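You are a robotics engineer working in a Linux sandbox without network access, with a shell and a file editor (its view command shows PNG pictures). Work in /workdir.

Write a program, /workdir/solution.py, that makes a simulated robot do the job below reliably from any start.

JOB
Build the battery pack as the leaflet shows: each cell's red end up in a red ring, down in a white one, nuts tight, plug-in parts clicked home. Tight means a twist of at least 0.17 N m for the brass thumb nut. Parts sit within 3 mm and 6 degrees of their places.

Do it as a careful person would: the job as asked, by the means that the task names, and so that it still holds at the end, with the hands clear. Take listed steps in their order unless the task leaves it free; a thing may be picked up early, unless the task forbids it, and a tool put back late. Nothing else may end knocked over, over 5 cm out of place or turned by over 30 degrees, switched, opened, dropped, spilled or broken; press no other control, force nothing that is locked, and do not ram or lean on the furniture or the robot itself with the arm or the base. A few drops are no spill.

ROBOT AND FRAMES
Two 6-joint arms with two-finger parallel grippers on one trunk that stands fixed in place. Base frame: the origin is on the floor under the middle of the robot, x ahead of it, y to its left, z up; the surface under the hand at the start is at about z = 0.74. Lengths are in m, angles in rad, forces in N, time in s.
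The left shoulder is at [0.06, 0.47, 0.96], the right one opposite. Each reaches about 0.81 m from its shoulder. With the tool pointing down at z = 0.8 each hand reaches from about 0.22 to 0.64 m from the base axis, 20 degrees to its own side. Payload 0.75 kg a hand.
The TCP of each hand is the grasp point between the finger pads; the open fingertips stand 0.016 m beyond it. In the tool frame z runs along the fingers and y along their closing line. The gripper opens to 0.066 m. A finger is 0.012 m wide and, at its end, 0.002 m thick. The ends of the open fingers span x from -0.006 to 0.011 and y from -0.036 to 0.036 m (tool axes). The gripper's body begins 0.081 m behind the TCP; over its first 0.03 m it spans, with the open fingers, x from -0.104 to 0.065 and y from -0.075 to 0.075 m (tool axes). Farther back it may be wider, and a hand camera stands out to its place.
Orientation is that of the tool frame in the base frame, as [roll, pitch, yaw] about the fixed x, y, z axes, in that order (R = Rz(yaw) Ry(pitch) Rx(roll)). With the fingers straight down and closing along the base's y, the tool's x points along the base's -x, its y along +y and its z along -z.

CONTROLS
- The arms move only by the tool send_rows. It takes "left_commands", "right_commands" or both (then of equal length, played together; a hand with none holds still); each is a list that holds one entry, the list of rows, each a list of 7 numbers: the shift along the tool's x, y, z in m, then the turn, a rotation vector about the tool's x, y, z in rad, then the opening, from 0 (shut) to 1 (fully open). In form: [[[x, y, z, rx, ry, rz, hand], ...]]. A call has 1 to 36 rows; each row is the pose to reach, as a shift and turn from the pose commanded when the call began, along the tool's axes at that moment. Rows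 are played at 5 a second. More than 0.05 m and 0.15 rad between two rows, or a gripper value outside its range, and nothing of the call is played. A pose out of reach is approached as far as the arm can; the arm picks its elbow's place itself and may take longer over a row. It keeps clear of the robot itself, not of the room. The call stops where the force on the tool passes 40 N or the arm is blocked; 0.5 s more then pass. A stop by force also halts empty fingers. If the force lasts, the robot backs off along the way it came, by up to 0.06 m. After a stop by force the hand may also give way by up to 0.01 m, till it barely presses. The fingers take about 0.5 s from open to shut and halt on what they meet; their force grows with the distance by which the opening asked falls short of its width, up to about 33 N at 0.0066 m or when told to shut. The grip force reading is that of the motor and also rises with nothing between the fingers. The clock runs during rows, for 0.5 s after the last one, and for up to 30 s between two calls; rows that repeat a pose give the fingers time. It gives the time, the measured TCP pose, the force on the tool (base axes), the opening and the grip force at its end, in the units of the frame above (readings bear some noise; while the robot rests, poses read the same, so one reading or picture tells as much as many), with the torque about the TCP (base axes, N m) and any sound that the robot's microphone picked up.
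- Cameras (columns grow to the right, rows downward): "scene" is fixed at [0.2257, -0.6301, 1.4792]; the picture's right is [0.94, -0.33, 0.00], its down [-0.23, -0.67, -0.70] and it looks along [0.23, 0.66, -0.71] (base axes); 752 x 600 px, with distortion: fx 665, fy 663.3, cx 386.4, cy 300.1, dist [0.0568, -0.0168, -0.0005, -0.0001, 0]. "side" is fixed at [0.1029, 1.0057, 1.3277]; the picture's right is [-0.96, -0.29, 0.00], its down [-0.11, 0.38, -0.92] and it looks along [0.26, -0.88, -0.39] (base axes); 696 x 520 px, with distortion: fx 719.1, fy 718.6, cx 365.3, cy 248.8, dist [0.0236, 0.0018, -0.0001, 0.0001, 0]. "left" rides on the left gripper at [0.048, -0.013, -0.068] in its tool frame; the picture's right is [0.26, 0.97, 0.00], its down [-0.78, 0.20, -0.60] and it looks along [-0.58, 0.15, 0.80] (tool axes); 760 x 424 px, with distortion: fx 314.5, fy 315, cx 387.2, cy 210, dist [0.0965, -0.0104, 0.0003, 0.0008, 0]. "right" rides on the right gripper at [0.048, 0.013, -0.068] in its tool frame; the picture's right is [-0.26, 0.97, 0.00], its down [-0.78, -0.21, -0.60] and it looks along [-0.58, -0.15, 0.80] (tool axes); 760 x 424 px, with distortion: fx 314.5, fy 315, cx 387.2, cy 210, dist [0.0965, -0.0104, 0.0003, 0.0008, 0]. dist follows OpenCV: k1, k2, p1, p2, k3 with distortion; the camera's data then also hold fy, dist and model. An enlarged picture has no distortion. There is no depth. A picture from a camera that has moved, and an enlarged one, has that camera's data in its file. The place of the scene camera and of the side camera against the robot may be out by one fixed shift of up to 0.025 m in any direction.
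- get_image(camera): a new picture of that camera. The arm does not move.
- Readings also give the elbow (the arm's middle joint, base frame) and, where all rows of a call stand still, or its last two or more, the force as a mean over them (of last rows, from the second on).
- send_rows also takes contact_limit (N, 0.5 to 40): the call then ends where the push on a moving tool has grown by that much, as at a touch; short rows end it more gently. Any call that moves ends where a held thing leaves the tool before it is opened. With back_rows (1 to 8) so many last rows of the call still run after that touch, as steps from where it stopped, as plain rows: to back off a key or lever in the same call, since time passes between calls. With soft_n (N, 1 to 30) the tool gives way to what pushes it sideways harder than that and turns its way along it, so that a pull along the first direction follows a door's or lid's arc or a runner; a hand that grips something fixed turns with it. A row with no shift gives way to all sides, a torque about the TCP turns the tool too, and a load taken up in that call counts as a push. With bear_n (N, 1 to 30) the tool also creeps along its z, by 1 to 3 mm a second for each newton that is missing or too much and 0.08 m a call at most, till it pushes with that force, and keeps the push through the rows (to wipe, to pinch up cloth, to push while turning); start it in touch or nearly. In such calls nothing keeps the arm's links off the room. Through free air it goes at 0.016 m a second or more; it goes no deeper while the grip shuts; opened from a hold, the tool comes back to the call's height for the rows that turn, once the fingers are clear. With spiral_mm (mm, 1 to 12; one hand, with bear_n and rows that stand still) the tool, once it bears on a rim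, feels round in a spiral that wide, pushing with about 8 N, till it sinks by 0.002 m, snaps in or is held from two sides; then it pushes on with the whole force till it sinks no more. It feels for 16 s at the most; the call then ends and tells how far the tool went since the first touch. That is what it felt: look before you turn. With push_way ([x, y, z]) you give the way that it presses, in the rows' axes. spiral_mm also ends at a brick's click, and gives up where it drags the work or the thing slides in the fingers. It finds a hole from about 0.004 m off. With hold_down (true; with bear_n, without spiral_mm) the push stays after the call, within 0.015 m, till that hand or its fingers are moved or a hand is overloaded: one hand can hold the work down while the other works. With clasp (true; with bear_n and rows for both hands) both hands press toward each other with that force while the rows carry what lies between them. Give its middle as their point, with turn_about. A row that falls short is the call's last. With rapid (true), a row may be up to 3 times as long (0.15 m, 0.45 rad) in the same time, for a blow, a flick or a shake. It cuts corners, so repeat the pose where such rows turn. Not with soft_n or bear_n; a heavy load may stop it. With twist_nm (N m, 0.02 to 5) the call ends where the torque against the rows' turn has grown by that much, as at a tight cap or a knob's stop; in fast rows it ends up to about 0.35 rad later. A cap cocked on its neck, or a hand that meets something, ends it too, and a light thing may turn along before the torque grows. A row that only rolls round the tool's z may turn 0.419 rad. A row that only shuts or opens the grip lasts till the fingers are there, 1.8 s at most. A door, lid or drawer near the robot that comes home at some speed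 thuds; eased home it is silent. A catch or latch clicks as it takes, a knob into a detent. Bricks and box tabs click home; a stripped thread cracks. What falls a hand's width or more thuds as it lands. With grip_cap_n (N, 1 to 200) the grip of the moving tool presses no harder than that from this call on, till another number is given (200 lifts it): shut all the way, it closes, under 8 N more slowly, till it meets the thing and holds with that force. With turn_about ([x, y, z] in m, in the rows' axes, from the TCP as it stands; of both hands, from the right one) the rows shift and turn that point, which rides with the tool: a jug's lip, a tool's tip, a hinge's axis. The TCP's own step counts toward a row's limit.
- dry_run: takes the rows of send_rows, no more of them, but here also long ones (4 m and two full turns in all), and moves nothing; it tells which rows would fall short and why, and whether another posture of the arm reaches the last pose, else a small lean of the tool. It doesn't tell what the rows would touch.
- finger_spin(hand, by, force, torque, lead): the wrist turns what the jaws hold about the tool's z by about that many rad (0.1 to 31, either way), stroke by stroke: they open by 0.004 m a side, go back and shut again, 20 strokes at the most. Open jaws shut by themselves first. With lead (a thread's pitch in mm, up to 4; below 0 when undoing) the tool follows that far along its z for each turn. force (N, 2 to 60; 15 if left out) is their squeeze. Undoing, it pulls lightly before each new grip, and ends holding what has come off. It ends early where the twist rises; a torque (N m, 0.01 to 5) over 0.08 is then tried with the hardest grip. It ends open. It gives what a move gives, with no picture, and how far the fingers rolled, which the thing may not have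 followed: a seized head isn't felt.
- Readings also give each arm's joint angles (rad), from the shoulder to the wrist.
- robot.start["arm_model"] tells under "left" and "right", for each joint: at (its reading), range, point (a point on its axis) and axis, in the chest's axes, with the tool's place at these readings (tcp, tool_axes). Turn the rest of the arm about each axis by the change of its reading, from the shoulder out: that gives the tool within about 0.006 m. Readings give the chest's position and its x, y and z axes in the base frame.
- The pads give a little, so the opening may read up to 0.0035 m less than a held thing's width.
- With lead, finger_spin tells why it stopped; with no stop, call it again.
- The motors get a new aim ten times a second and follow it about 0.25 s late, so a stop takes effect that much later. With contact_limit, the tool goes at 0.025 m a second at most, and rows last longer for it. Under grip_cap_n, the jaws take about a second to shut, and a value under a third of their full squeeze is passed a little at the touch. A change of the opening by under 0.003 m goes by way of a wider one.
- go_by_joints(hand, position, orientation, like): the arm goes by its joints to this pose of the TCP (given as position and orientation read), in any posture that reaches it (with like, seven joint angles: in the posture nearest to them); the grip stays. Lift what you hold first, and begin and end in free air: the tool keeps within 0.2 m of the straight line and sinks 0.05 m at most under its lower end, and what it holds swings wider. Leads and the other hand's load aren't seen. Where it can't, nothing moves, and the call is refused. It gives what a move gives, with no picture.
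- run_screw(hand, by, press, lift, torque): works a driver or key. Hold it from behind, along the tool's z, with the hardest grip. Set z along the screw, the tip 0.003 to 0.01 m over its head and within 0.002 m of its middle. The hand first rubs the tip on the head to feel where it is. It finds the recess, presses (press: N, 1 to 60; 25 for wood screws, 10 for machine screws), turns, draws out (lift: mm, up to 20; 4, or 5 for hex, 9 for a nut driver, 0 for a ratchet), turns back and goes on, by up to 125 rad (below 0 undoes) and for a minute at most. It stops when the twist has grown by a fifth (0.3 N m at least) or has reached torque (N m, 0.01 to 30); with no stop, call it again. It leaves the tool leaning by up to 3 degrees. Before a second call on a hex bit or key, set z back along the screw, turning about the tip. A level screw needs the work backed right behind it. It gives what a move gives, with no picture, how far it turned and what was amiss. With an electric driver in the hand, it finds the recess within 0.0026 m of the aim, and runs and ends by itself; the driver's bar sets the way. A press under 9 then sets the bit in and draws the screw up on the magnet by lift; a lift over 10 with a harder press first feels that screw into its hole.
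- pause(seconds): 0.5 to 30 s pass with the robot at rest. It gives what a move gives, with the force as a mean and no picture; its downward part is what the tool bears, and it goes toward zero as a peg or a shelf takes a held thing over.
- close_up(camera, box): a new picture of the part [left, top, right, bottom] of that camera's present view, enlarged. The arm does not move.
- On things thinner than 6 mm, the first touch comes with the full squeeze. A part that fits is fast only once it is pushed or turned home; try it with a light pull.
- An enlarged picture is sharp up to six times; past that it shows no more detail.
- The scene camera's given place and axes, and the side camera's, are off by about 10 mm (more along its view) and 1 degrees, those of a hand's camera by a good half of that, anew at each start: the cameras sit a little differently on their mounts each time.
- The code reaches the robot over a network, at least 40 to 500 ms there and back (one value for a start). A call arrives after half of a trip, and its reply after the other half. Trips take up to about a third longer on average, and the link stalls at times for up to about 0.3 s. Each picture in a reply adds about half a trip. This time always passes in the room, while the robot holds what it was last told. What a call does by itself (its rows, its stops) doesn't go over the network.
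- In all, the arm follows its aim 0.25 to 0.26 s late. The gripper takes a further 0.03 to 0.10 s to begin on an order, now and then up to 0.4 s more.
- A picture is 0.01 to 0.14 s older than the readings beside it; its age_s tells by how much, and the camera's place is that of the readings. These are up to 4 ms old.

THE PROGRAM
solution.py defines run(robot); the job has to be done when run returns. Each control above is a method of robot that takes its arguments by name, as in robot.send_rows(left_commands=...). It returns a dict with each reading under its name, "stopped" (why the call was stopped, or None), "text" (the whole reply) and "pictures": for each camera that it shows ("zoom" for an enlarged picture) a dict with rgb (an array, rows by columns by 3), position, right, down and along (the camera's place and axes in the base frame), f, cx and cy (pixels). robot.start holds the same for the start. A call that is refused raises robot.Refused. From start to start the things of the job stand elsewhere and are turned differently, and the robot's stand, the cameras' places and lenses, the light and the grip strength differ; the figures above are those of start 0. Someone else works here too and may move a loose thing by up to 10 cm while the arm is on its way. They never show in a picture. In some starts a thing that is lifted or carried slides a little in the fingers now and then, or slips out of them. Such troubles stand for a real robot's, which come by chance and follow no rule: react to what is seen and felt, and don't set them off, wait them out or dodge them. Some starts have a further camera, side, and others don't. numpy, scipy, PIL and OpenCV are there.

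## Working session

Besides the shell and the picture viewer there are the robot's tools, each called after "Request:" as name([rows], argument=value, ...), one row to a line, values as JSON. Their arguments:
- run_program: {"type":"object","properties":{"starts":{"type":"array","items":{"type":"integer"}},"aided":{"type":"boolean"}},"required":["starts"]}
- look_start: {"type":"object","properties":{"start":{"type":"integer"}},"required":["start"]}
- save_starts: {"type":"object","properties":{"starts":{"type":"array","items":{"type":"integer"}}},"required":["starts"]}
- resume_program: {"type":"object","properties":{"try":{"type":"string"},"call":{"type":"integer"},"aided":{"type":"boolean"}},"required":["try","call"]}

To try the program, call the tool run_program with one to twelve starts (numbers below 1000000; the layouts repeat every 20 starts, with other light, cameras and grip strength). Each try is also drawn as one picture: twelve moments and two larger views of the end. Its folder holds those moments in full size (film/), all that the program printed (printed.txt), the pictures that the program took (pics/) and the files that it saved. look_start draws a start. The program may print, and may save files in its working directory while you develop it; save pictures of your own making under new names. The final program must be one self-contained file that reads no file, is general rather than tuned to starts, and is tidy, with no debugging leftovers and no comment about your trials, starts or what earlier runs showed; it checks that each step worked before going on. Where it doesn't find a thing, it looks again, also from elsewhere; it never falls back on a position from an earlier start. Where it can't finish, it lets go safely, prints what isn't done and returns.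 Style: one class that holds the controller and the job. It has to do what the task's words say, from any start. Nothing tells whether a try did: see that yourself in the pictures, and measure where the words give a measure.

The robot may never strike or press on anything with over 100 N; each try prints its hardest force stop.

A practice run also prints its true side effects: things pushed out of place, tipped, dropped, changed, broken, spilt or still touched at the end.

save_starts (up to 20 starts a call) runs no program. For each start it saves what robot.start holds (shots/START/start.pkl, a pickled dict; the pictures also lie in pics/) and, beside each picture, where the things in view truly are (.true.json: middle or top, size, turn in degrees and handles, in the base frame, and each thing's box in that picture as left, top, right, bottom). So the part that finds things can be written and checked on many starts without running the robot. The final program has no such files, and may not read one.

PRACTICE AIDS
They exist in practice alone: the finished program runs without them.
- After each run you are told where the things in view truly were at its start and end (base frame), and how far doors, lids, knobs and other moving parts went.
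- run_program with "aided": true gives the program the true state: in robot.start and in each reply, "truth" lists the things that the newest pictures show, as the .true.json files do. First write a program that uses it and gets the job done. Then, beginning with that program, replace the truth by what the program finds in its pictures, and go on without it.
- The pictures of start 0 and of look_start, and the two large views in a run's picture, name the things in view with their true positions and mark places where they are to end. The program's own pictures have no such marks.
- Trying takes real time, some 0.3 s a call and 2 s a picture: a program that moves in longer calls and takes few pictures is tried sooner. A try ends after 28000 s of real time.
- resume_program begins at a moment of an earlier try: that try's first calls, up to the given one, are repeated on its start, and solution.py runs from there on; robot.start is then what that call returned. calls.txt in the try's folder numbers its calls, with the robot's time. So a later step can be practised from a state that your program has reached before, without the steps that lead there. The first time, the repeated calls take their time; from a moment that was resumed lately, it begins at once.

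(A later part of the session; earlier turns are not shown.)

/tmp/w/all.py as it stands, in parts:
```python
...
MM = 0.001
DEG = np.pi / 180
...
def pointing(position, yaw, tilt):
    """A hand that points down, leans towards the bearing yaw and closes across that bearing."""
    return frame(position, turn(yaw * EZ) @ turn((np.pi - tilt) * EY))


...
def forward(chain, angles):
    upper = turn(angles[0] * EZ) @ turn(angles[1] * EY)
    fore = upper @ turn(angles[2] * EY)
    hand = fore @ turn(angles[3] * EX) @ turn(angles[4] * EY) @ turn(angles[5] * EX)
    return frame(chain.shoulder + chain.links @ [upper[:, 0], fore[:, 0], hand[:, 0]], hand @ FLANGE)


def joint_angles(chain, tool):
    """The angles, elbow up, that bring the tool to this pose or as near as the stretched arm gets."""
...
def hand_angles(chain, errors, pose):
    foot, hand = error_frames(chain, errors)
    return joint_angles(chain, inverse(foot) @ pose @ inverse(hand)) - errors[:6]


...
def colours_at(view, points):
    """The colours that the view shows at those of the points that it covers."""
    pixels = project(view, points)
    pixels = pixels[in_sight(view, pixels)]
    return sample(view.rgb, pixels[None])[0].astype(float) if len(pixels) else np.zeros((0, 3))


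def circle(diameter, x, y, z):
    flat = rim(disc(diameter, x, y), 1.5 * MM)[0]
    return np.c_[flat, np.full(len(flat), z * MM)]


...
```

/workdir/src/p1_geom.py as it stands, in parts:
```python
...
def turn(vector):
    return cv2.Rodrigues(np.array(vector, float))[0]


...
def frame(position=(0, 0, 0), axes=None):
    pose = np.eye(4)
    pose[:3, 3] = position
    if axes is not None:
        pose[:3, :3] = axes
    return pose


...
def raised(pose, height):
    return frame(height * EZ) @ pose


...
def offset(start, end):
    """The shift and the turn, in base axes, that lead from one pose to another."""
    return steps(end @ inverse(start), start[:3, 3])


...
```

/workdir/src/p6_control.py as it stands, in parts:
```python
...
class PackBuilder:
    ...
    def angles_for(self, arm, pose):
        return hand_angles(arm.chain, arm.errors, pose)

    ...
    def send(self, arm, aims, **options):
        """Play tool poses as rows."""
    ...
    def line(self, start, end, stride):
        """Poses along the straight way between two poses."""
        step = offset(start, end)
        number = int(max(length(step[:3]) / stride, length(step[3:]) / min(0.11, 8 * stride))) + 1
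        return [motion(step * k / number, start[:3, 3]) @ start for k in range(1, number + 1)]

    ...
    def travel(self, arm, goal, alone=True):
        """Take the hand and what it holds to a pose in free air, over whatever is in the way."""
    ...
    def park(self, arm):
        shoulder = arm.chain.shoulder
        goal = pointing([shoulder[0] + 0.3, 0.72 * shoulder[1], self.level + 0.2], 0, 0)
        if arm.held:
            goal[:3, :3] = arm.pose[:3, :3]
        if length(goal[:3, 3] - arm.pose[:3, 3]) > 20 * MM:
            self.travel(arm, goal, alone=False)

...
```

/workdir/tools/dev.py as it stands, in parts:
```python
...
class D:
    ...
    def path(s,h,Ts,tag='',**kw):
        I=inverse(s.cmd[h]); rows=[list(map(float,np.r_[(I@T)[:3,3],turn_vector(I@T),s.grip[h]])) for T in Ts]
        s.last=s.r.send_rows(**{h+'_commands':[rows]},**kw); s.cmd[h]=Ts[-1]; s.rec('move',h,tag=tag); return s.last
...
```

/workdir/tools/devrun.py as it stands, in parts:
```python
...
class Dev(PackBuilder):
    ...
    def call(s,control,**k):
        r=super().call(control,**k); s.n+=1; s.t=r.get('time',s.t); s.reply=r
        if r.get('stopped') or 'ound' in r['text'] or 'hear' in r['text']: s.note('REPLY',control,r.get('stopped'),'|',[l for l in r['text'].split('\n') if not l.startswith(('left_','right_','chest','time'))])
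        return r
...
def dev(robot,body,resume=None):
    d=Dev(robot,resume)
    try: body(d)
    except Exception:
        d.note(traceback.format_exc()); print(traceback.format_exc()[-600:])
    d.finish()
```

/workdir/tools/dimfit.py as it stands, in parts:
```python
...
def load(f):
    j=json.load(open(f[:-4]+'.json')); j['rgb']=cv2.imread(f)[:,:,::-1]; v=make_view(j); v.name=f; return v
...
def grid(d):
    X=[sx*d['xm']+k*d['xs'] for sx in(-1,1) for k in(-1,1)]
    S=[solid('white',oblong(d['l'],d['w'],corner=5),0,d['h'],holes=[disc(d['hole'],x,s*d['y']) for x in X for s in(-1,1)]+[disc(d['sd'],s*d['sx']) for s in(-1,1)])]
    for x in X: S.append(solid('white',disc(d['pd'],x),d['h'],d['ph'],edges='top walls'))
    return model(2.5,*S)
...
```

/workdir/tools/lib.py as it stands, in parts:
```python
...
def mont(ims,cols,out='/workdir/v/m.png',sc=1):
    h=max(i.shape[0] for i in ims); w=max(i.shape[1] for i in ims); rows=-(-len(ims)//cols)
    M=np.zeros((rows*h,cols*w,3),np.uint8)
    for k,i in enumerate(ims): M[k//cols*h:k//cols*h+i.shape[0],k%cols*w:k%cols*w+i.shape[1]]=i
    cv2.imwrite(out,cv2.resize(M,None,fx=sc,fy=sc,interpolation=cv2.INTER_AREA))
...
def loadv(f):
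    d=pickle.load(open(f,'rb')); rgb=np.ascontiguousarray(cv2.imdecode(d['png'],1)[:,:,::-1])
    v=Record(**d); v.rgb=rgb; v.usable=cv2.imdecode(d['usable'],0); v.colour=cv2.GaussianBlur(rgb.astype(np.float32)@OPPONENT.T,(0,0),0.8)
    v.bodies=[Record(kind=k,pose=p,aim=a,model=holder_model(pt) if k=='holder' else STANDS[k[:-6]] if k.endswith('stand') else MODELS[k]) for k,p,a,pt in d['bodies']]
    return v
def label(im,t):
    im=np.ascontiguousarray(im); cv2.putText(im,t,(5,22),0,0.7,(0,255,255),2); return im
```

```bash
cd /workdir; cat > tools/t.py <<'EOF'
exec(open('/workdir/tools/lib.py').read())
np.set_printoptions(linewidth=250,formatter={'float':lambda x:'%5.1f'%x})
L=pickle.load(open('runs/008_start12/L.pkl','rb')); S=pickle.load(open('runs/008_start12/cp_end.pkl','rb')); ch=S['right'].chain
q0=hand_angles(ch,np.zeros(18),pointing([.491,-.002,.90],60*DEG,25*DEG)); print(q0)
def J(q):
    T=forward(ch,q); return np.array([offset(T,forward(ch,q+e*1e-5))/1e-5 for e in np.eye(6)]).T
for l in L[:23]+L[-22:]:
    q=q0+l[2]; tau=J(q).T@np.r_[l[5],l[6]]
    print('cmd',l[1]*1e3,'act-cmd',(l[2]-l[1])*1e3,'jr',(l[3][[0,1,3,4,5,6]]-L[0][3][[0,1,3,4,5,6]]+L[0][2]-l[1])*1e3,'tau',tau*10)
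EOF
python3 tools/t.py
```

```text
[  0.8  -0.6   0.7   0.1   1.0  -0.3]
cmd [  0.0   0.0   0.0   0.0   0.0   0.0] act-cmd [ -2.2   7.6   8.0   3.9   0.2  -4.2] jr [ -2.2   7.6   8.0   3.9   0.2  -4.2] tau [  5.3 -13.3 -15.2   2.9  -7.5   0.3]
cmd [  0.0  -0.0   0.0   0.0   5.0  -0.0] act-cmd [ -1.5   6.7  11.2  -1.3  -7.3  -3.0] jr [ -2.2   7.6   8.0  -1.1  -4.8  -2.2] tau [  1.0 -16.8  -7.9   1.4  -1.0  -0.0]
cmd [  0.0  -0.0   0.0   0.0  10.0   0.0] act-cmd [ -1.2   9.0   7.6   0.5   0.9  -1.6] jr [ -0.2   7.6   8.0   0.9   1.2  -2.2] tau [  4.4  -8.5   4.3   0.2   7.1  -0.5]
cmd [  0.0   0.0   0.0   0.0  15.0  -0.0] act-cmd [ -0.9   8.6   8.9  -0.4  -2.1   0.9] jr [ -0.2   7.6   8.0   0.9  -0.8  -0.2] tau [ -2.5  -4.7   6.0  -0.4   6.6   0.2]
cmd [  0.0  -0.0   0.0   0.0  20.0   0.0] act-cmd [ -1.0   8.6   9.8   0.6  -3.6   0.2] jr [ -0.2   7.6   8.0   0.9  -1.8  -0.2] tau [ -2.9  -8.0   3.1  -0.5   5.4  -0.0]
cmd [  0.0  -0.0   0.0   0.0  25.0   0.0] act-cmd [ -0.8   9.3   9.4  -0.5  -6.1   1.0] jr [ -0.2   7.6  10.0   0.9  -4.8  -0.2] tau [ -1.9 -11.5 -13.3   0.6  -8.3   0.3]
cmd [  0.0  -0.0   0.0  -0.0  30.0   0.0] act-cmd [ -1.4   8.4  18.0   0.8 -13.2  -1.0] jr [ -0.2   7.6  17.0   0.9  -9.8  -0.2] tau [ -4.0 -17.8 -18.1   0.4  -9.4   0.2]
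cmd [  0.0  -0.0   0.0   0.0  25.0   0.0] act-cmd [ -0.9   9.6  15.7  -0.5  -4.3   0.3] jr [ -0.2   7.6  15.0  -1.1  -3.8   0.8] tau [ -4.2   0.3   5.3  -1.2   3.6  -0.1]
cmd [  0.0  -0.0   0.0   0.0  20.0   0.0] act-cmd [ -0.9   9.6  15.9  -0.4   0.5   0.2] jr [ -0.2   8.6  15.0  -1.1   1.2   0.8] tau [ -4.8   3.5  11.2  -1.3   9.2   0.0]
cmd [  0.0   0.0   0.0   0.0  15.0  -0.0] act-cmd [ -1.0  11.7   8.4  -0.5   6.7   0.7] jr [ -0.2  10.6   8.0  -1.1   8.2   0.8] tau [ -2.9  12.1  35.5  -1.5  27.3   0.4]
cmd [  0.0  -0.0   0.0   0.0  10.0   0.0] act-cmd [ -1.1  10.8  17.0   0.4  -7.3  -0.8] jr [ -0.2  10.6  17.0  -1.1  -5.8  -0.2] tau [ -2.8 -14.2 -22.7   0.3 -14.0  -0.1]
cmd [  0.0  -0.0   0.0   0.0   5.0  -0.0] act-cmd [ -0.8  11.5  15.8  -0.4   0.1   0.0] jr [ -0.2  10.6  15.0  -1.1   1.2  -0.2] tau [  1.6  13.5  23.5  -0.3  14.9  -0.1]
cmd [  0.0  -0.0   0.0   0.0  -0.0  -0.0] act-cmd [ -0.8  12.4  15.0  -0.7  -7.7   0.1] jr [ -0.2  10.6  17.0  -1.1  -7.8  -0.2] tau [ -1.7  -5.4  -9.7   0.4  -6.8   0.1]
cmd [  0.0  -0.0   0.0   0.0  -5.0   0.0] act-cmd [ -1.0  11.3  16.9   0.6   0.0  -0.8] jr [ -0.2  10.6  15.0  -1.1   2.2  -0.2] tau [  2.0   6.0  15.2   0.6  11.8   0.3]
cmd [  0.0  -0.0   0.0   0.0 -10.0   0.0] act-cmd [ -1.1  12.0   8.5   0.9   9.6  -2.2] jr [ -0.2  10.6   8.0  -1.1  10.2  -0.2] tau [  3.3  11.0  32.5   0.2  24.5   0.2]
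cmd [  0.0  -0.0   0.0   0.0 -15.0  -0.0] act-cmd [ -0.7  11.9  11.5  -0.1  -5.3   0.2] jr [ -0.2  10.6  12.0  -1.1  -3.8  -0.2] tau [ -1.6 -10.3 -11.5   0.3  -5.4   0.2]
cmd [  0.0   0.0   0.0  -0.0 -20.0  -0.0] act-cmd [ -0.8  12.8   9.9   0.4   2.7  -0.0] jr [ -0.2  10.6  10.0  -1.1   3.2  -0.2] tau [  5.4   9.8  25.5   0.5  18.5   0.1]
cmd [  0.0  -0.0   0.0  -0.0 -25.0  -0.0] act-cmd [  0.2  14.5  -0.4  -1.6  13.8   0.9] jr [ -0.2  14.6   0.0  -1.1  15.2  -0.2] tau [  1.4  10.3  27.6   0.1  21.5   0.1]
cmd [  0.0  -0.0   0.0   0.0 -30.0   0.0] act-cmd [ -0.9  15.6   2.4   0.7   0.9  -1.6] jr [ -0.2  14.6   3.0  -1.1   1.2  -0.2] tau [ -0.2  -9.9 -16.4   0.5 -10.1  -0.2]
cmd [  0.0  -0.0   0.0  -0.0 -25.0  -0.0] act-cmd [ -0.6  16.1   1.5   0.5   7.6   0.6] jr [ -0.2  14.6   3.0  -1.1   6.2   0.8] tau [ -2.3  11.5  21.1  -0.9  13.7   0.3]
cmd [  0.0   0.0   0.0  -0.0 -20.0  -0.0] act-cmd [  0.2  15.7   2.7  -2.3   1.2   2.7] jr [ -0.2  14.6   5.0  -1.1   1.2   0.8] tau [  1.2 -12.5 -17.5   1.7 -10.5   0.5]
cmd [  0.0  -0.0   0.0   0.0 -10.0   0.0] act-cmd [ -0.1  14.9   4.4  -0.9  -2.2   1.6] jr [ -0.2  14.6   5.0  -1.1  -1.8   0.8] tau [ -0.6  -8.9  -6.6   0.6  -2.5   0.1]
cmd [  0.0  -0.0   0.0   0.0  -0.0  -0.0] act-cmd [ -0.4  16.9   0.2  -1.1   7.8   1.7] jr [ -0.2  14.6   3.0  -1.1   7.2   0.8] tau [  3.1  12.7  33.4   0.3  24.9   0.4]
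cmd [  5.0  -0.0   0.0   0.0  -0.0   0.0] act-cmd [ -2.4   8.8  23.9  -0.4  -4.5  -4.0] jr [ -2.2   8.6  22.0  -1.1  -2.8  -4.2] tau [  3.0  -4.3  -1.3   1.1   1.6  -0.0]
cmd [ 10.0   0.0   0.0   0.0  -0.0   0.0] act-cmd [ -3.3  10.6  20.2  -1.5  -2.0   0.6] jr [ -3.2   8.6  22.0  -1.1  -0.8   0.8] tau [  1.8  11.2  19.2   0.5  12.0   0.6]
cmd [ 15.0  -0.0   0.0   0.0   0.0  -0.0] act-cmd [ -1.6  10.5  20.0  -3.4   1.0   3.2] jr [ -1.2   8.6  22.0  -1.1   0.2  -0.2] tau [-11.4   6.9  11.1  -3.0   7.3   0.0]
cmd [ 20.0  -0.0   0.0  -0.0  -0.0  -0.0] act-cmd [ -5.9  11.3  17.7   2.8   3.1  -2.9] jr [ -6.2   8.6  20.0   1.9   0.2  -4.2] tau [ -3.0   3.7   9.0  -2.1   7.6  -0.5]
cmd [ 25.0   0.0  -0.0   0.0   0.0   0.0] act-cmd [ -2.9  10.1  20.7   2.5  -2.9  -3.9] jr [ -3.2   8.6  22.0   1.9  -2.8  -4.2] tau [ -1.9   1.9   7.3  -0.4   5.1   0.2]
cmd [ 30.0  -0.0   0.0   0.0  -0.0  -0.0] act-cmd [ -1.7   9.9  21.9  -0.4  -2.7   2.3] jr [ -2.2   8.6  22.0   0.9  -0.8  -0.2] tau [ -0.8  -1.6   4.5   0.3   4.7   0.4]
cmd [ 25.0   0.0  -0.0   0.0   0.0   0.0] act-cmd [  2.5   9.6  22.7   1.2  -3.8  -1.1] jr [  2.8   8.6  22.0   0.9  -0.8  -0.2] tau [ -3.1   3.3   6.2  -1.3   3.9  -0.1]
cmd [ 20.0  -0.0   0.0  -0.0  -0.0  -0.0] act-cmd [  1.1  10.5  20.1   1.4  -1.0  -2.3] jr [  0.8   8.6  20.0   0.9  -0.8  -2.2] tau [  7.6   8.8  11.8   2.0   6.5   0.4]
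cmd [ 15.0  -0.0   0.0   0.0   0.0  -0.0] act-cmd [  1.8  10.6  19.3  -0.3  -0.7  -2.5] jr [  1.8   8.6  20.0   0.9  -0.8  -4.2] tau [  3.6   5.0  12.6   0.0   8.9  -0.3]
cmd [ 10.0   0.0   0.0   0.0  -0.0   0.0] act-cmd [  2.2  10.5  19.9  -0.4  -0.1  -3.1] jr [  1.8   8.6  20.0   0.9   0.2  -4.2] tau [  6.1  15.2  29.8   1.2  20.0   0.3]
cmd [  5.0  -0.0   0.0   0.0  -0.0   0.0] act-cmd [  1.1  12.0  17.0   1.1   1.6  -4.8] jr [  1.8  10.6  19.0   0.9   2.2  -4.2] tau [  4.5  13.8  29.4  -0.2  20.4   0.2]
cmd [  0.0  -0.0   0.0   0.0  -0.0  -0.0] act-cmd [ -0.3  10.2  20.6   4.5  -6.6  -6.2] jr [  0.8  10.6  19.0   1.9  -4.8  -4.2] tau [  5.1  -0.9   0.9   2.0   1.3   0.2]
cmd [ -5.0   0.0   0.0  -0.0   0.0  -0.0] act-cmd [  0.8  12.2  16.7   2.5  -3.1  -4.9] jr [  0.8  10.6  19.0   0.9  -4.8  -6.2] tau [  0.9  -2.0  -0.4  -0.1   0.7  -0.4]
cmd [-10.0  -0.0   0.0   0.0  -0.0   0.0] act-cmd [  2.0  11.3  17.9   0.9  -3.9  -3.0] jr [  2.8  10.6  19.0   0.9  -4.8  -4.2] tau [ -2.8  -5.5 -11.1   0.3  -7.1   0.1]
cmd [-15.0  -0.0   0.0   0.0  -0.0  -0.0] act-cmd [  0.5  11.0  24.0   0.9  -7.7  -4.0] jr [  0.8  10.6  24.0   0.9  -5.8  -4.2] tau [ -4.2  -8.9 -23.3   0.1 -16.6  -0.0]
cmd [-20.0  -0.0   0.0   0.0  -0.0   0.0] act-cmd [  0.8  11.5  23.5   2.7  -7.1  -6.5] jr [  1.8  10.6  24.0   0.9  -5.8  -6.2] tau [ -0.2   7.5   6.0  -0.6   2.4  -0.1]
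cmd [-25.0  -0.0   0.0   0.0  -0.0  -0.0] act-cmd [  1.9  11.3  20.3   1.2  -1.0  -2.5] jr [  1.8  10.6  19.0   0.9   0.2  -2.2] tau [  4.5  17.4  29.1   0.8  18.5   0.2]
cmd [-30.0  -0.0   0.0  -0.0   0.0  -0.0] act-cmd [  0.0  12.6  14.9   1.1   2.2  -6.5] jr [ -0.2  10.6  15.0   0.9   4.2  -7.2] tau [ -1.9   1.4  16.9  -1.3  14.3  -0.0]
cmd [-25.0  -0.0   0.0   0.0  -0.0  -0.0] act-cmd [ -5.1  12.9  14.2   1.2   2.5  -6.6] jr [ -5.2  10.6  15.0   0.9   4.2  -7.2] tau [ -0.1   5.2  24.3  -1.1  19.5  -0.3]
cmd [-20.0  -0.0   0.0   0.0  -0.0   0.0] act-cmd [ -3.0  13.1  12.9   0.2   3.4   0.6] jr [ -3.2  10.6  15.0   0.9   2.2  -0.2] tau [ -0.8   6.1   9.3   0.1   6.3   0.2]
cmd [-10.0  -0.0   0.0   0.0  -0.0   0.0] act-cmd [ -4.6  12.6  13.4   0.5   3.4  -0.2] jr [ -4.2  10.6  15.0  -1.1   4.2   0.8] tau [  4.6   4.7  18.3   0.9  13.9   0.2]
cmd [  0.0  -0.0   0.0   0.0  -0.0  -0.0] act-cmd [ -4.9  12.8  13.9  -0.2   3.6  -3.8] jr [ -4.2  10.6  15.0  -1.1   4.2  -4.2] tau [  7.4   8.1   9.1   0.8   4.6  -0.2]
```

```bash
cd /workdir; cat > tools/t.py <<'EOF'
exec(open('/workdir/tools/lib.py').read())
np.set_printoptions(linewidth=250,formatter={'float':lambda x:'%5.1f'%x})
L=pickle.load(open('runs/008_start12/L.pkl','rb')); S=pickle.load(open('runs/008_start12/cp_end.pkl','rb')); ch=S['right'].chain
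q0=hand_angles(ch,np.zeros(18),pointing([.491,-.002,.90],60*DEG,25*DEG))
def J(q):
    T=forward(ch,q); return np.array([offset(T,forward(ch,q+e*1e-5))/1e-5 for e in np.eye(6)]).T
A=np.array([l[2]-l[1] for l in L]); TAU=np.array([J(q0+l[2]).T@np.r_[l[5],l[6]] for l in L])
for dp in (1e-6,5e-4,1e-3,2e-3):
  for da in (1e-6,1e-3,5e-3,1e-2,DEG):
    E=[]
    for l in L:
        T=forward(ch,q0+l[1]); e=Rotation.from_matrix(T[:3,:3]).as_euler('xyz')
        T2=frame(np.round(T[:3,3]/dp)*dp,Rotation.from_euler('xyz',np.round(e/da)*da).as_matrix()); E.append(joint_angles(ch,T2)-q0-l[1])
    E=np.array(E); print(dp,da,np.array([np.corrcoef(E[:,j],A[:,j])[0,1] for j in range(6)])*10)
import matplotlib; matplotlib.use('Agg'); import matplotlib.pyplot as plt
f,ax=plt.subplots(6,1,figsize=(16,13))
for j in range(6):
    ax[j].plot(A[:,j]*1e3,'.-'); ax[j].plot(-TAU[:,j]*(10 if j in(0,3,5) else 4),'r.-',lw=.5); ax[j].plot([l[1][j]*300 for l in L],'k',lw=.5); ax[j].grid()
plt.tight_layout(); plt.savefig('v/m.png',dpi=85)
EOF
python3 tools/t.py
```

```text
1e-06 1e-06 [  0.2  -0.8  -0.5  -0.8   0.9   0.5]
1e-06 0.001 [  0.4  -0.7  -0.5   0.5   0.2  -0.2]
1e-06 0.005 [ -0.5   0.1   1.7  -0.1   1.4  -0.1]
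1e-06 0.01 [  0.7   0.3   0.9   1.1  -0.3  -0.6]
1e-06 0.017453292519943295 [  0.3  -0.7  -0.4   0.8   0.6   1.5]
0.0005 1e-06 [  0.1  -1.2  -1.3  -0.8  -1.5  -0.6]
0.0005 0.001 [  0.3  -1.5  -1.3   0.3  -0.9  -0.5]
0.0005 0.005 [ -0.4  -0.6   0.8  -0.2   0.9  -0.1]
0.0005 0.01 [  0.7  -0.0   0.6   1.1  -0.6  -0.7]
0.0005 0.017453292519943295 [  0.3  -0.9  -0.5   0.8   0.5   1.4]
0.001 1e-06 [  0.7   0.2   0.3   0.8   0.5   0.4]
0.001 0.001 [  0.7   0.1   0.2   0.9   0.5   0.2]
0.001 0.005 [  0.1   0.3   1.3  -0.0   1.5   0.1]
0.001 0.01 [  0.9   0.3   0.9   1.1  -0.2  -0.6]
0.001 0.017453292519943295 [  0.5  -0.6  -0.3   0.8   0.7   1.5]
0.002 1e-06 [ -0.4   1.6   1.1  -0.5   0.7  -0.8]
0.002 0.001 [ -0.4   1.6   1.1  -0.0   0.7  -0.9]
0.002 0.005 [ -0.7   1.7   1.7  -0.2   1.5  -0.4]
0.002 0.01 [  0.2   1.4   1.3   1.0   0.0  -0.8]
0.002 0.017453292519943295 [  0.1   0.5   0.4   0.8   0.8   1.3]Traceback (most recent call last):
  File "/workdir/tools/t.py", line 15, in <module>
    import matplotlib; matplotlib.use('Agg'); import matplotlib.pyplot as plt
    ^^^^^^^^^^^^^^^^^
ModuleNotFoundError: No module named 'matplotlib'
```

```bash
cd /workdir; cat >> tools/lib.py <<'EOF'
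def plot(series,out='/workdir/v/m.png',w=1400,h=150):
    ims=[]
    for name,*ys in series:
        im=np.full((h,w,3),255,np.uint8); lo=min(np.min(y) for y in ys); hi=max(np.max(y) for y in ys)+1e-9
        f=lambda y:np.c_[60+np.arange(len(y))*(w-70)/len(y),h-8-(np.array(y)-lo)/(hi-lo)*(h-16)].astype(np.int32)
        if lo<0<hi: cv2.line(im,(60,f([0])[0,1]),(w,f([0])[0,1]),(200,200,200))
        for y,c in zip(ys,[(200,0,0),(0,0,220),(0,150,0),(0,0,0)]):
            cv2.polylines(im,[f(y)],False,c,1,cv2.LINE_AA)
            for p in f(y): cv2.circle(im,tuple(map(int,p)),2,c,-1)
        for t,yy in(('%.1f'%hi,14),(name,h//2),('%.1f'%lo,h-4)): cv2.putText(im,t,(2,yy),0,.45,(0,0,0))
        im[-1]=0; ims.append(im)
    cv2.imwrite(out,np.vstack(ims))
EOF
python3 - <<'EOF'
s=open('/workdir/tools/t.py').read()
s=s[:s.index('for dp in')]
s+='''
C=np.array([l[1] for l in L])
D=np.array([offset(forward(ch,q0+l[1]),forward(ch,q0+l[2])) for l in L]); Rz=turn(-q0[0]*EZ); D=np.c_[D[:,:3]@Rz.T,D[:,3:]@Rz.T]
plot([('j%d'%j,A[:,j]*1e3,-TAU[:,j]*(10 if j in(0,3,5) else 4),C[:,j]*300) for j in range(6)]+[('rad,tan,z',*D[:,:3].T*1e3),('rot',*D[:,3:].T*1e3)])
'''
exec(s)
EOF
```

```text
(no output)
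```

View /workdir/v/m.png

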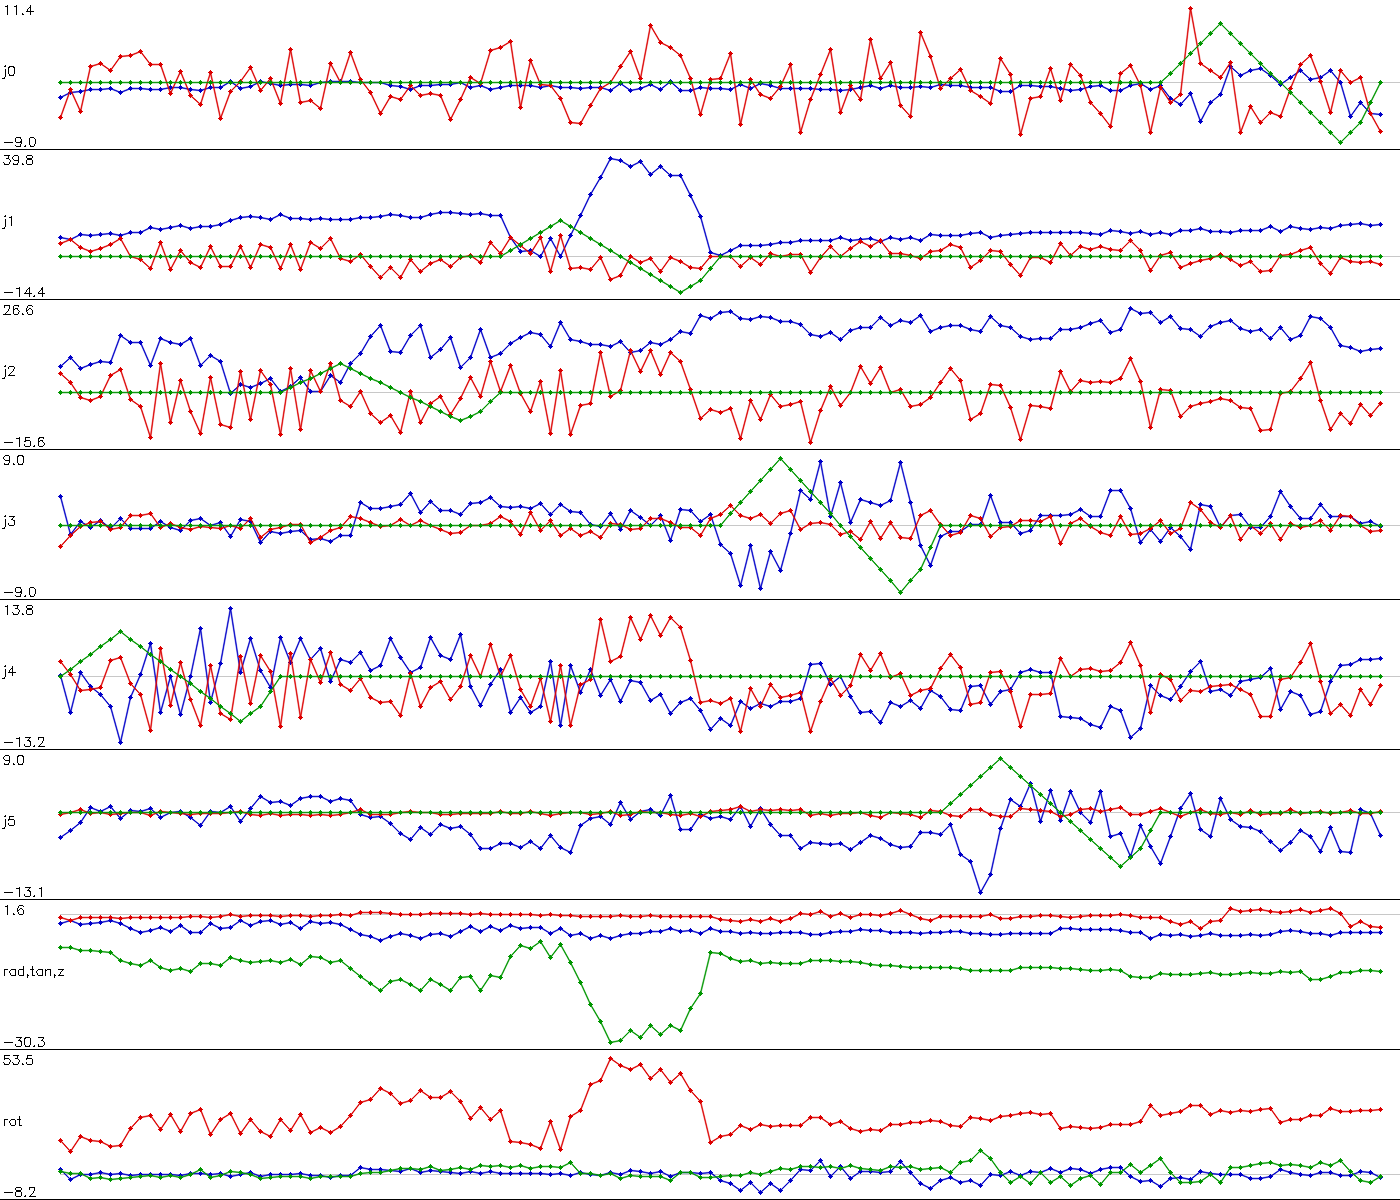

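```bash
cd /workdir
cat > solution.py <<'EOF'
exec(open('/workdir/tools/devrun.py').read())
def body(d):
    L=[]
    d.park(d.left)
    a=d.right
    g=pointing([.491,-.002,.90],60*DEG,25*DEG)
    d.travel(a,g)
    T=forward(a.chain,d.angles_for(a,g))
    r=d.call('go_by_joints',hand='right',position=T[:3,3].tolist(),orientation=Rotation.from_matrix(T[:3,:3]).as_euler('xyz').tolist(),like=d.reply['right_joint angles'])
    a.sent=T; q0=joint_angles(a.chain,T)
    def rec(tag):
        L.append((tag,joint_angles(a.chain,a.sent)-q0,a.angles-q0,np.array(d.reply['right_joint angles']),d.t,d.reply['right_force'],d.reply['right_ft_torque'])); pickle.dump(L,open('L.pkl','wb'))
    rec('sync')
    for k in range(4): d.call('pause',seconds=0.5); rec('pause')
    for k in range(8): d.send(a,[T]); rec('zero')
    for k in range(3): d.send(a,[T]*6); rec('zero6')
    for k in range(16): d.send(a,[forward(a.chain,q0+np.eye(6)[4]*k*1e-3)]); rec('j4')
    for k in range(3): d.call('pause',seconds=0.5); rec('pause')
    for k in range(16): d.send(a,[forward(a.chain,q0+np.eye(6)[4]*(15-5*k)*1e-3)]*5); rec('j4x5')
    d.send(a,[T]); rec('back')
    for k in range(30): d.send(a,[raised(T,-k*MM)]); rec('z')
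    for k in range(10): d.send(a,[raised(T,-(30+3*k+j)*MM) for j in range(3)],contact_limit=40); rec('zlim')
def run(robot): dev(robot,body)
EOF
```

```text
(no output)
```

Request:
run_program(starts=[12])

```text
start 12: the program ran to its end; ended at 126 s after 94 calls; force stops 0; side effects: none; picture: runs/009_start12/film.png
truly, at the start (base frame, m): teal lithium cell middle [0.375, 0.245, 0.757], turned 90.0 degrees; teal lithium cell middle [0.375, 0.195, 0.757], turned 90.0 degrees; teal lithium cell middle [0.375, 0.145, 0.757], turned 90.0 degrees; teal lithium cell middle [0.375, 0.095, 0.757], turned 90.0 degrees; teal lithium cell middle [0.475, 0.245, 0.757], turned 90.0 degrees; teal lithium cell middle [0.475, 0.195, 0.757], turned 90.0 degrees; teal lithium cell middle [0.475, 0.145, 0.757], turned 90.0 degrees; teal lithium cell middle [0.475, 0.095, 0.757], turned 90.0 degrees; cell spacer grid middle [0.365, -0.272, 0.769], turned -90.0 degrees; copper contact plate middle [0.585, 0.225, 0.756], turned -90.0 degrees; copper contact plate middle [0.585, 0.14, 0.756], turned -90.0 degrees; battery pack cover middle [0.46, -0.272, 0.767], turned -90.0 degrees; brass thumb nut middle [0.555, 0.078, 0.754], turned 90.0 degrees; brass thumb nut middle [0.61, 0.078, 0.754], turned 90.0 degrees; green temperature probe middle [0.57, -0.262, 0.772], turned -90.0 degrees; blue blade fuse middle [0.57, -0.21, 0.761], turned -90.0 degrees
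truly, at the end (base frame, m): teal lithium cell middle [0.375, 0.245, 0.757], turned 90.0 degrees; teal lithium cell middle [0.375, 0.195, 0.757], turned 90.0 degrees; teal lithium cell middle [0.375, 0.145, 0.757], turned 90.0 degrees; teal lithium cell middle [0.375, 0.095, 0.757], turned 90.0 degrees; teal lithium cell middle [0.475, 0.245, 0.757], turned 90.0 degrees; teal lithium cell middle [0.475, 0.195, 0.757], turned 90.0 degrees; teal lithium cell middle [0.475, 0.145, 0.757], turned 90.0 degrees; teal lithium cell middle [0.475, 0.095, 0.757], turned 90.0 degrees; cell spacer grid middle [0.365, -0.272, 0.769], turned -90.0 degrees; copper contact plate middle [0.585, 0.225, 0.756], turned -90.0 degrees; copper contact plate middle [0.585, 0.14, 0.756], turned -90.0 degrees; battery pack cover middle [0.46, -0.272, 0.767], turned -90.0 degrees; brass thumb nut middle [0.555, 0.078, 0.754], turned 90.0 degrees; brass thumb nut middle [0.61, 0.078, 0.754], turned 90.0 degrees; green temperature probe middle [0.57, -0.262, 0.772], turned -90.0 degrees; blue blade fuse middle [0.57, -0.21, 0.761], turned -90.0 degrees
```

```bash
cd /workdir; cat > tools/t.py <<'EOF'
exec(open('/workdir/tools/lib.py').read())
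np.set_printoptions(linewidth=250,formatter={'float':lambda x:'%5.1f'%x})
L=pickle.load(open('runs/009_start12/L.pkl','rb')); S=pickle.load(open('runs/009_start12/cp_end.pkl','rb')); ch=S['right'].chain
q0=hand_angles(ch,np.zeros(18),pointing([.491,-.002,.90],60*DEG,25*DEG))
def J(q):
    T=forward(ch,q); return np.array([offset(T,forward(ch,q+e*1e-5))/1e-5 for e in np.eye(6)]).T
A=np.array([l[2]-l[1] for l in L]); TAU=np.array([J(q0+l[2]).T@np.r_[l[5],l[6]] for l in L])
C=np.array([l[1] for l in L]); C=C/abs(C).max()*.01
D=np.array([offset(forward(ch,q0+l[1]),forward(ch,q0+l[2])) for l in L]); Rz=turn(-q0[0]*EZ); D=np.c_[D[:,:3]@Rz.T,D[:,3:]@Rz.T]
tags=[l[0] for l in L]; print([(i,t) for i,t in enumerate(tags) if i==0 or tags[i-1]!=t])
mark=np.array([float(i==0 or tags[i-1]!=t) for i,t in enumerate(tags)])
plot([('j%d'%j,A[:,j]*1e3,-TAU[:,j]*(10 if j in(0,3,5) else 4),mark*5) for j in range(6)]+[('rad,tan',*D[:,:2].T*1e3),('z',D[:,2]*1e3),('rot',*D[:,3:].T*1e3)],h=120)
EOF
python3 tools/t.py
```

```text
[(0, 'sync'), (1, 'pause'), (5, 'zero'), (13, 'zero6'), (16, 'j4'), (32, 'pause'), (35, 'j4x5'), (51, 'back'), (52, 'z'), (82, 'zlim')]
```

View /workdir/v/m.png

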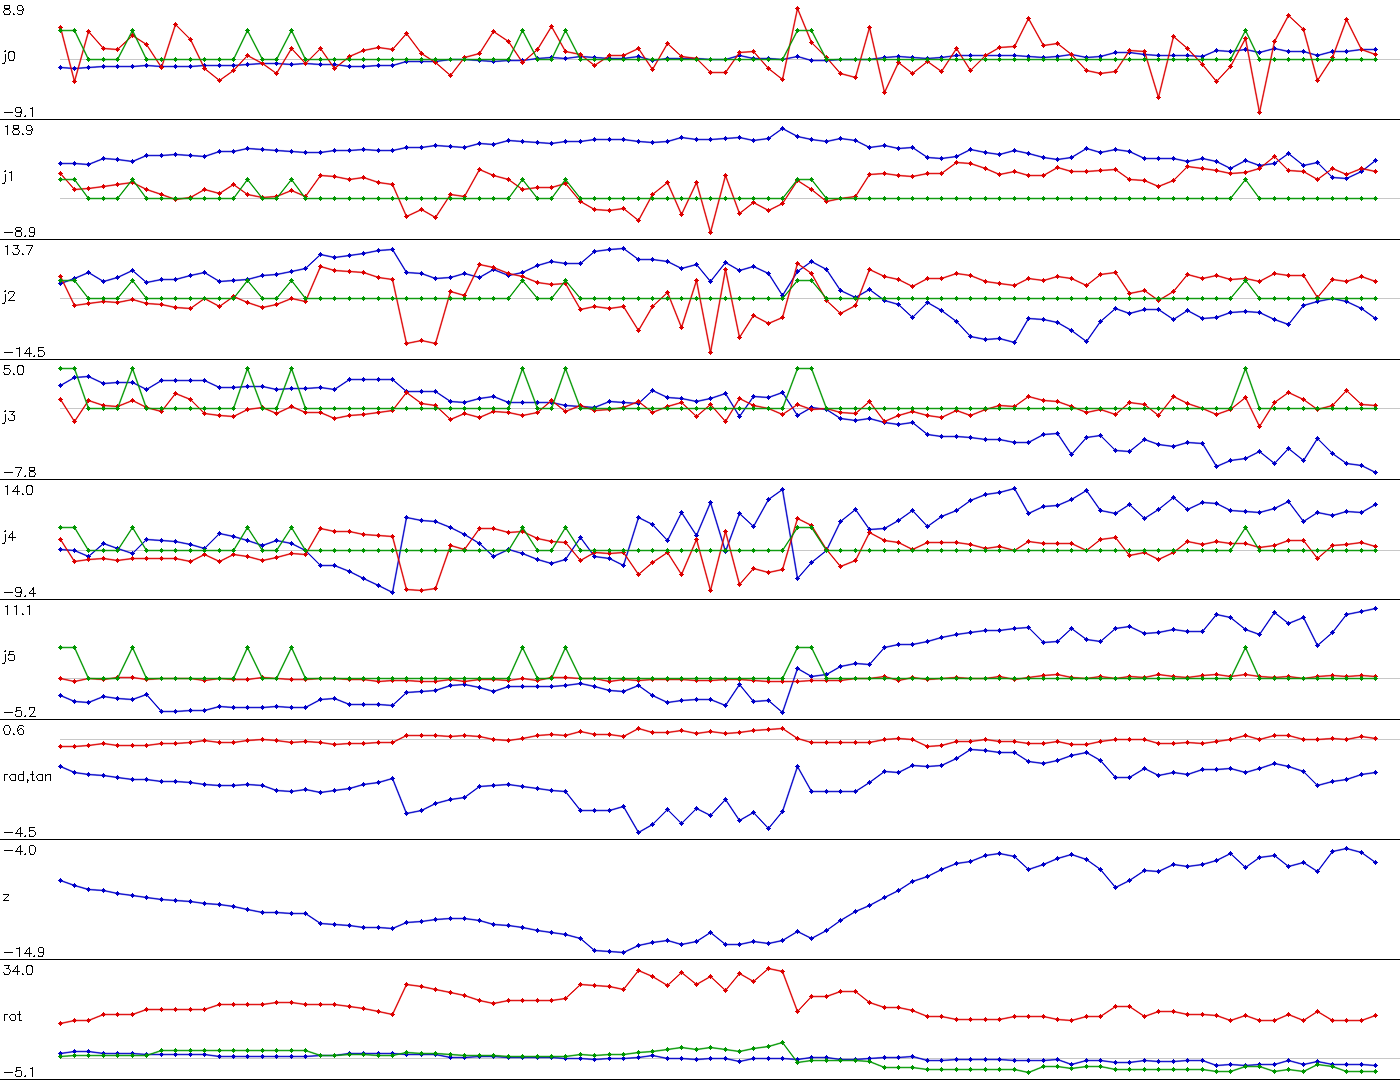

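```bash
cd /workdir; cat > tools/t.py <<'EOF'
exec(open('/workdir/tools/lib.py').read())
ims=[]
for n in (36,38,41,44,46,50,52,54):
    f='runs/007_start12/v%04d.pkl'%n
    if not os.path.exists(f): continue
    v=loadv(f); im=v.rgb[:,:,::-1].copy(); im[v.usable==0,0]=120; ims.append(label(im,str(n)))
    if n in(50,52,54):
        c=colours_at(v,circle(8,366,-267+55,763)); print(n,len(c) and np.median(c,0)*np.divide(COLOURS['mat'],v.mat))
mont(ims,2,sc=.9)
EOF
python3 tools/t.py
```

```text
50 0
52 [225.98 216.74 186.93]
54 0
```

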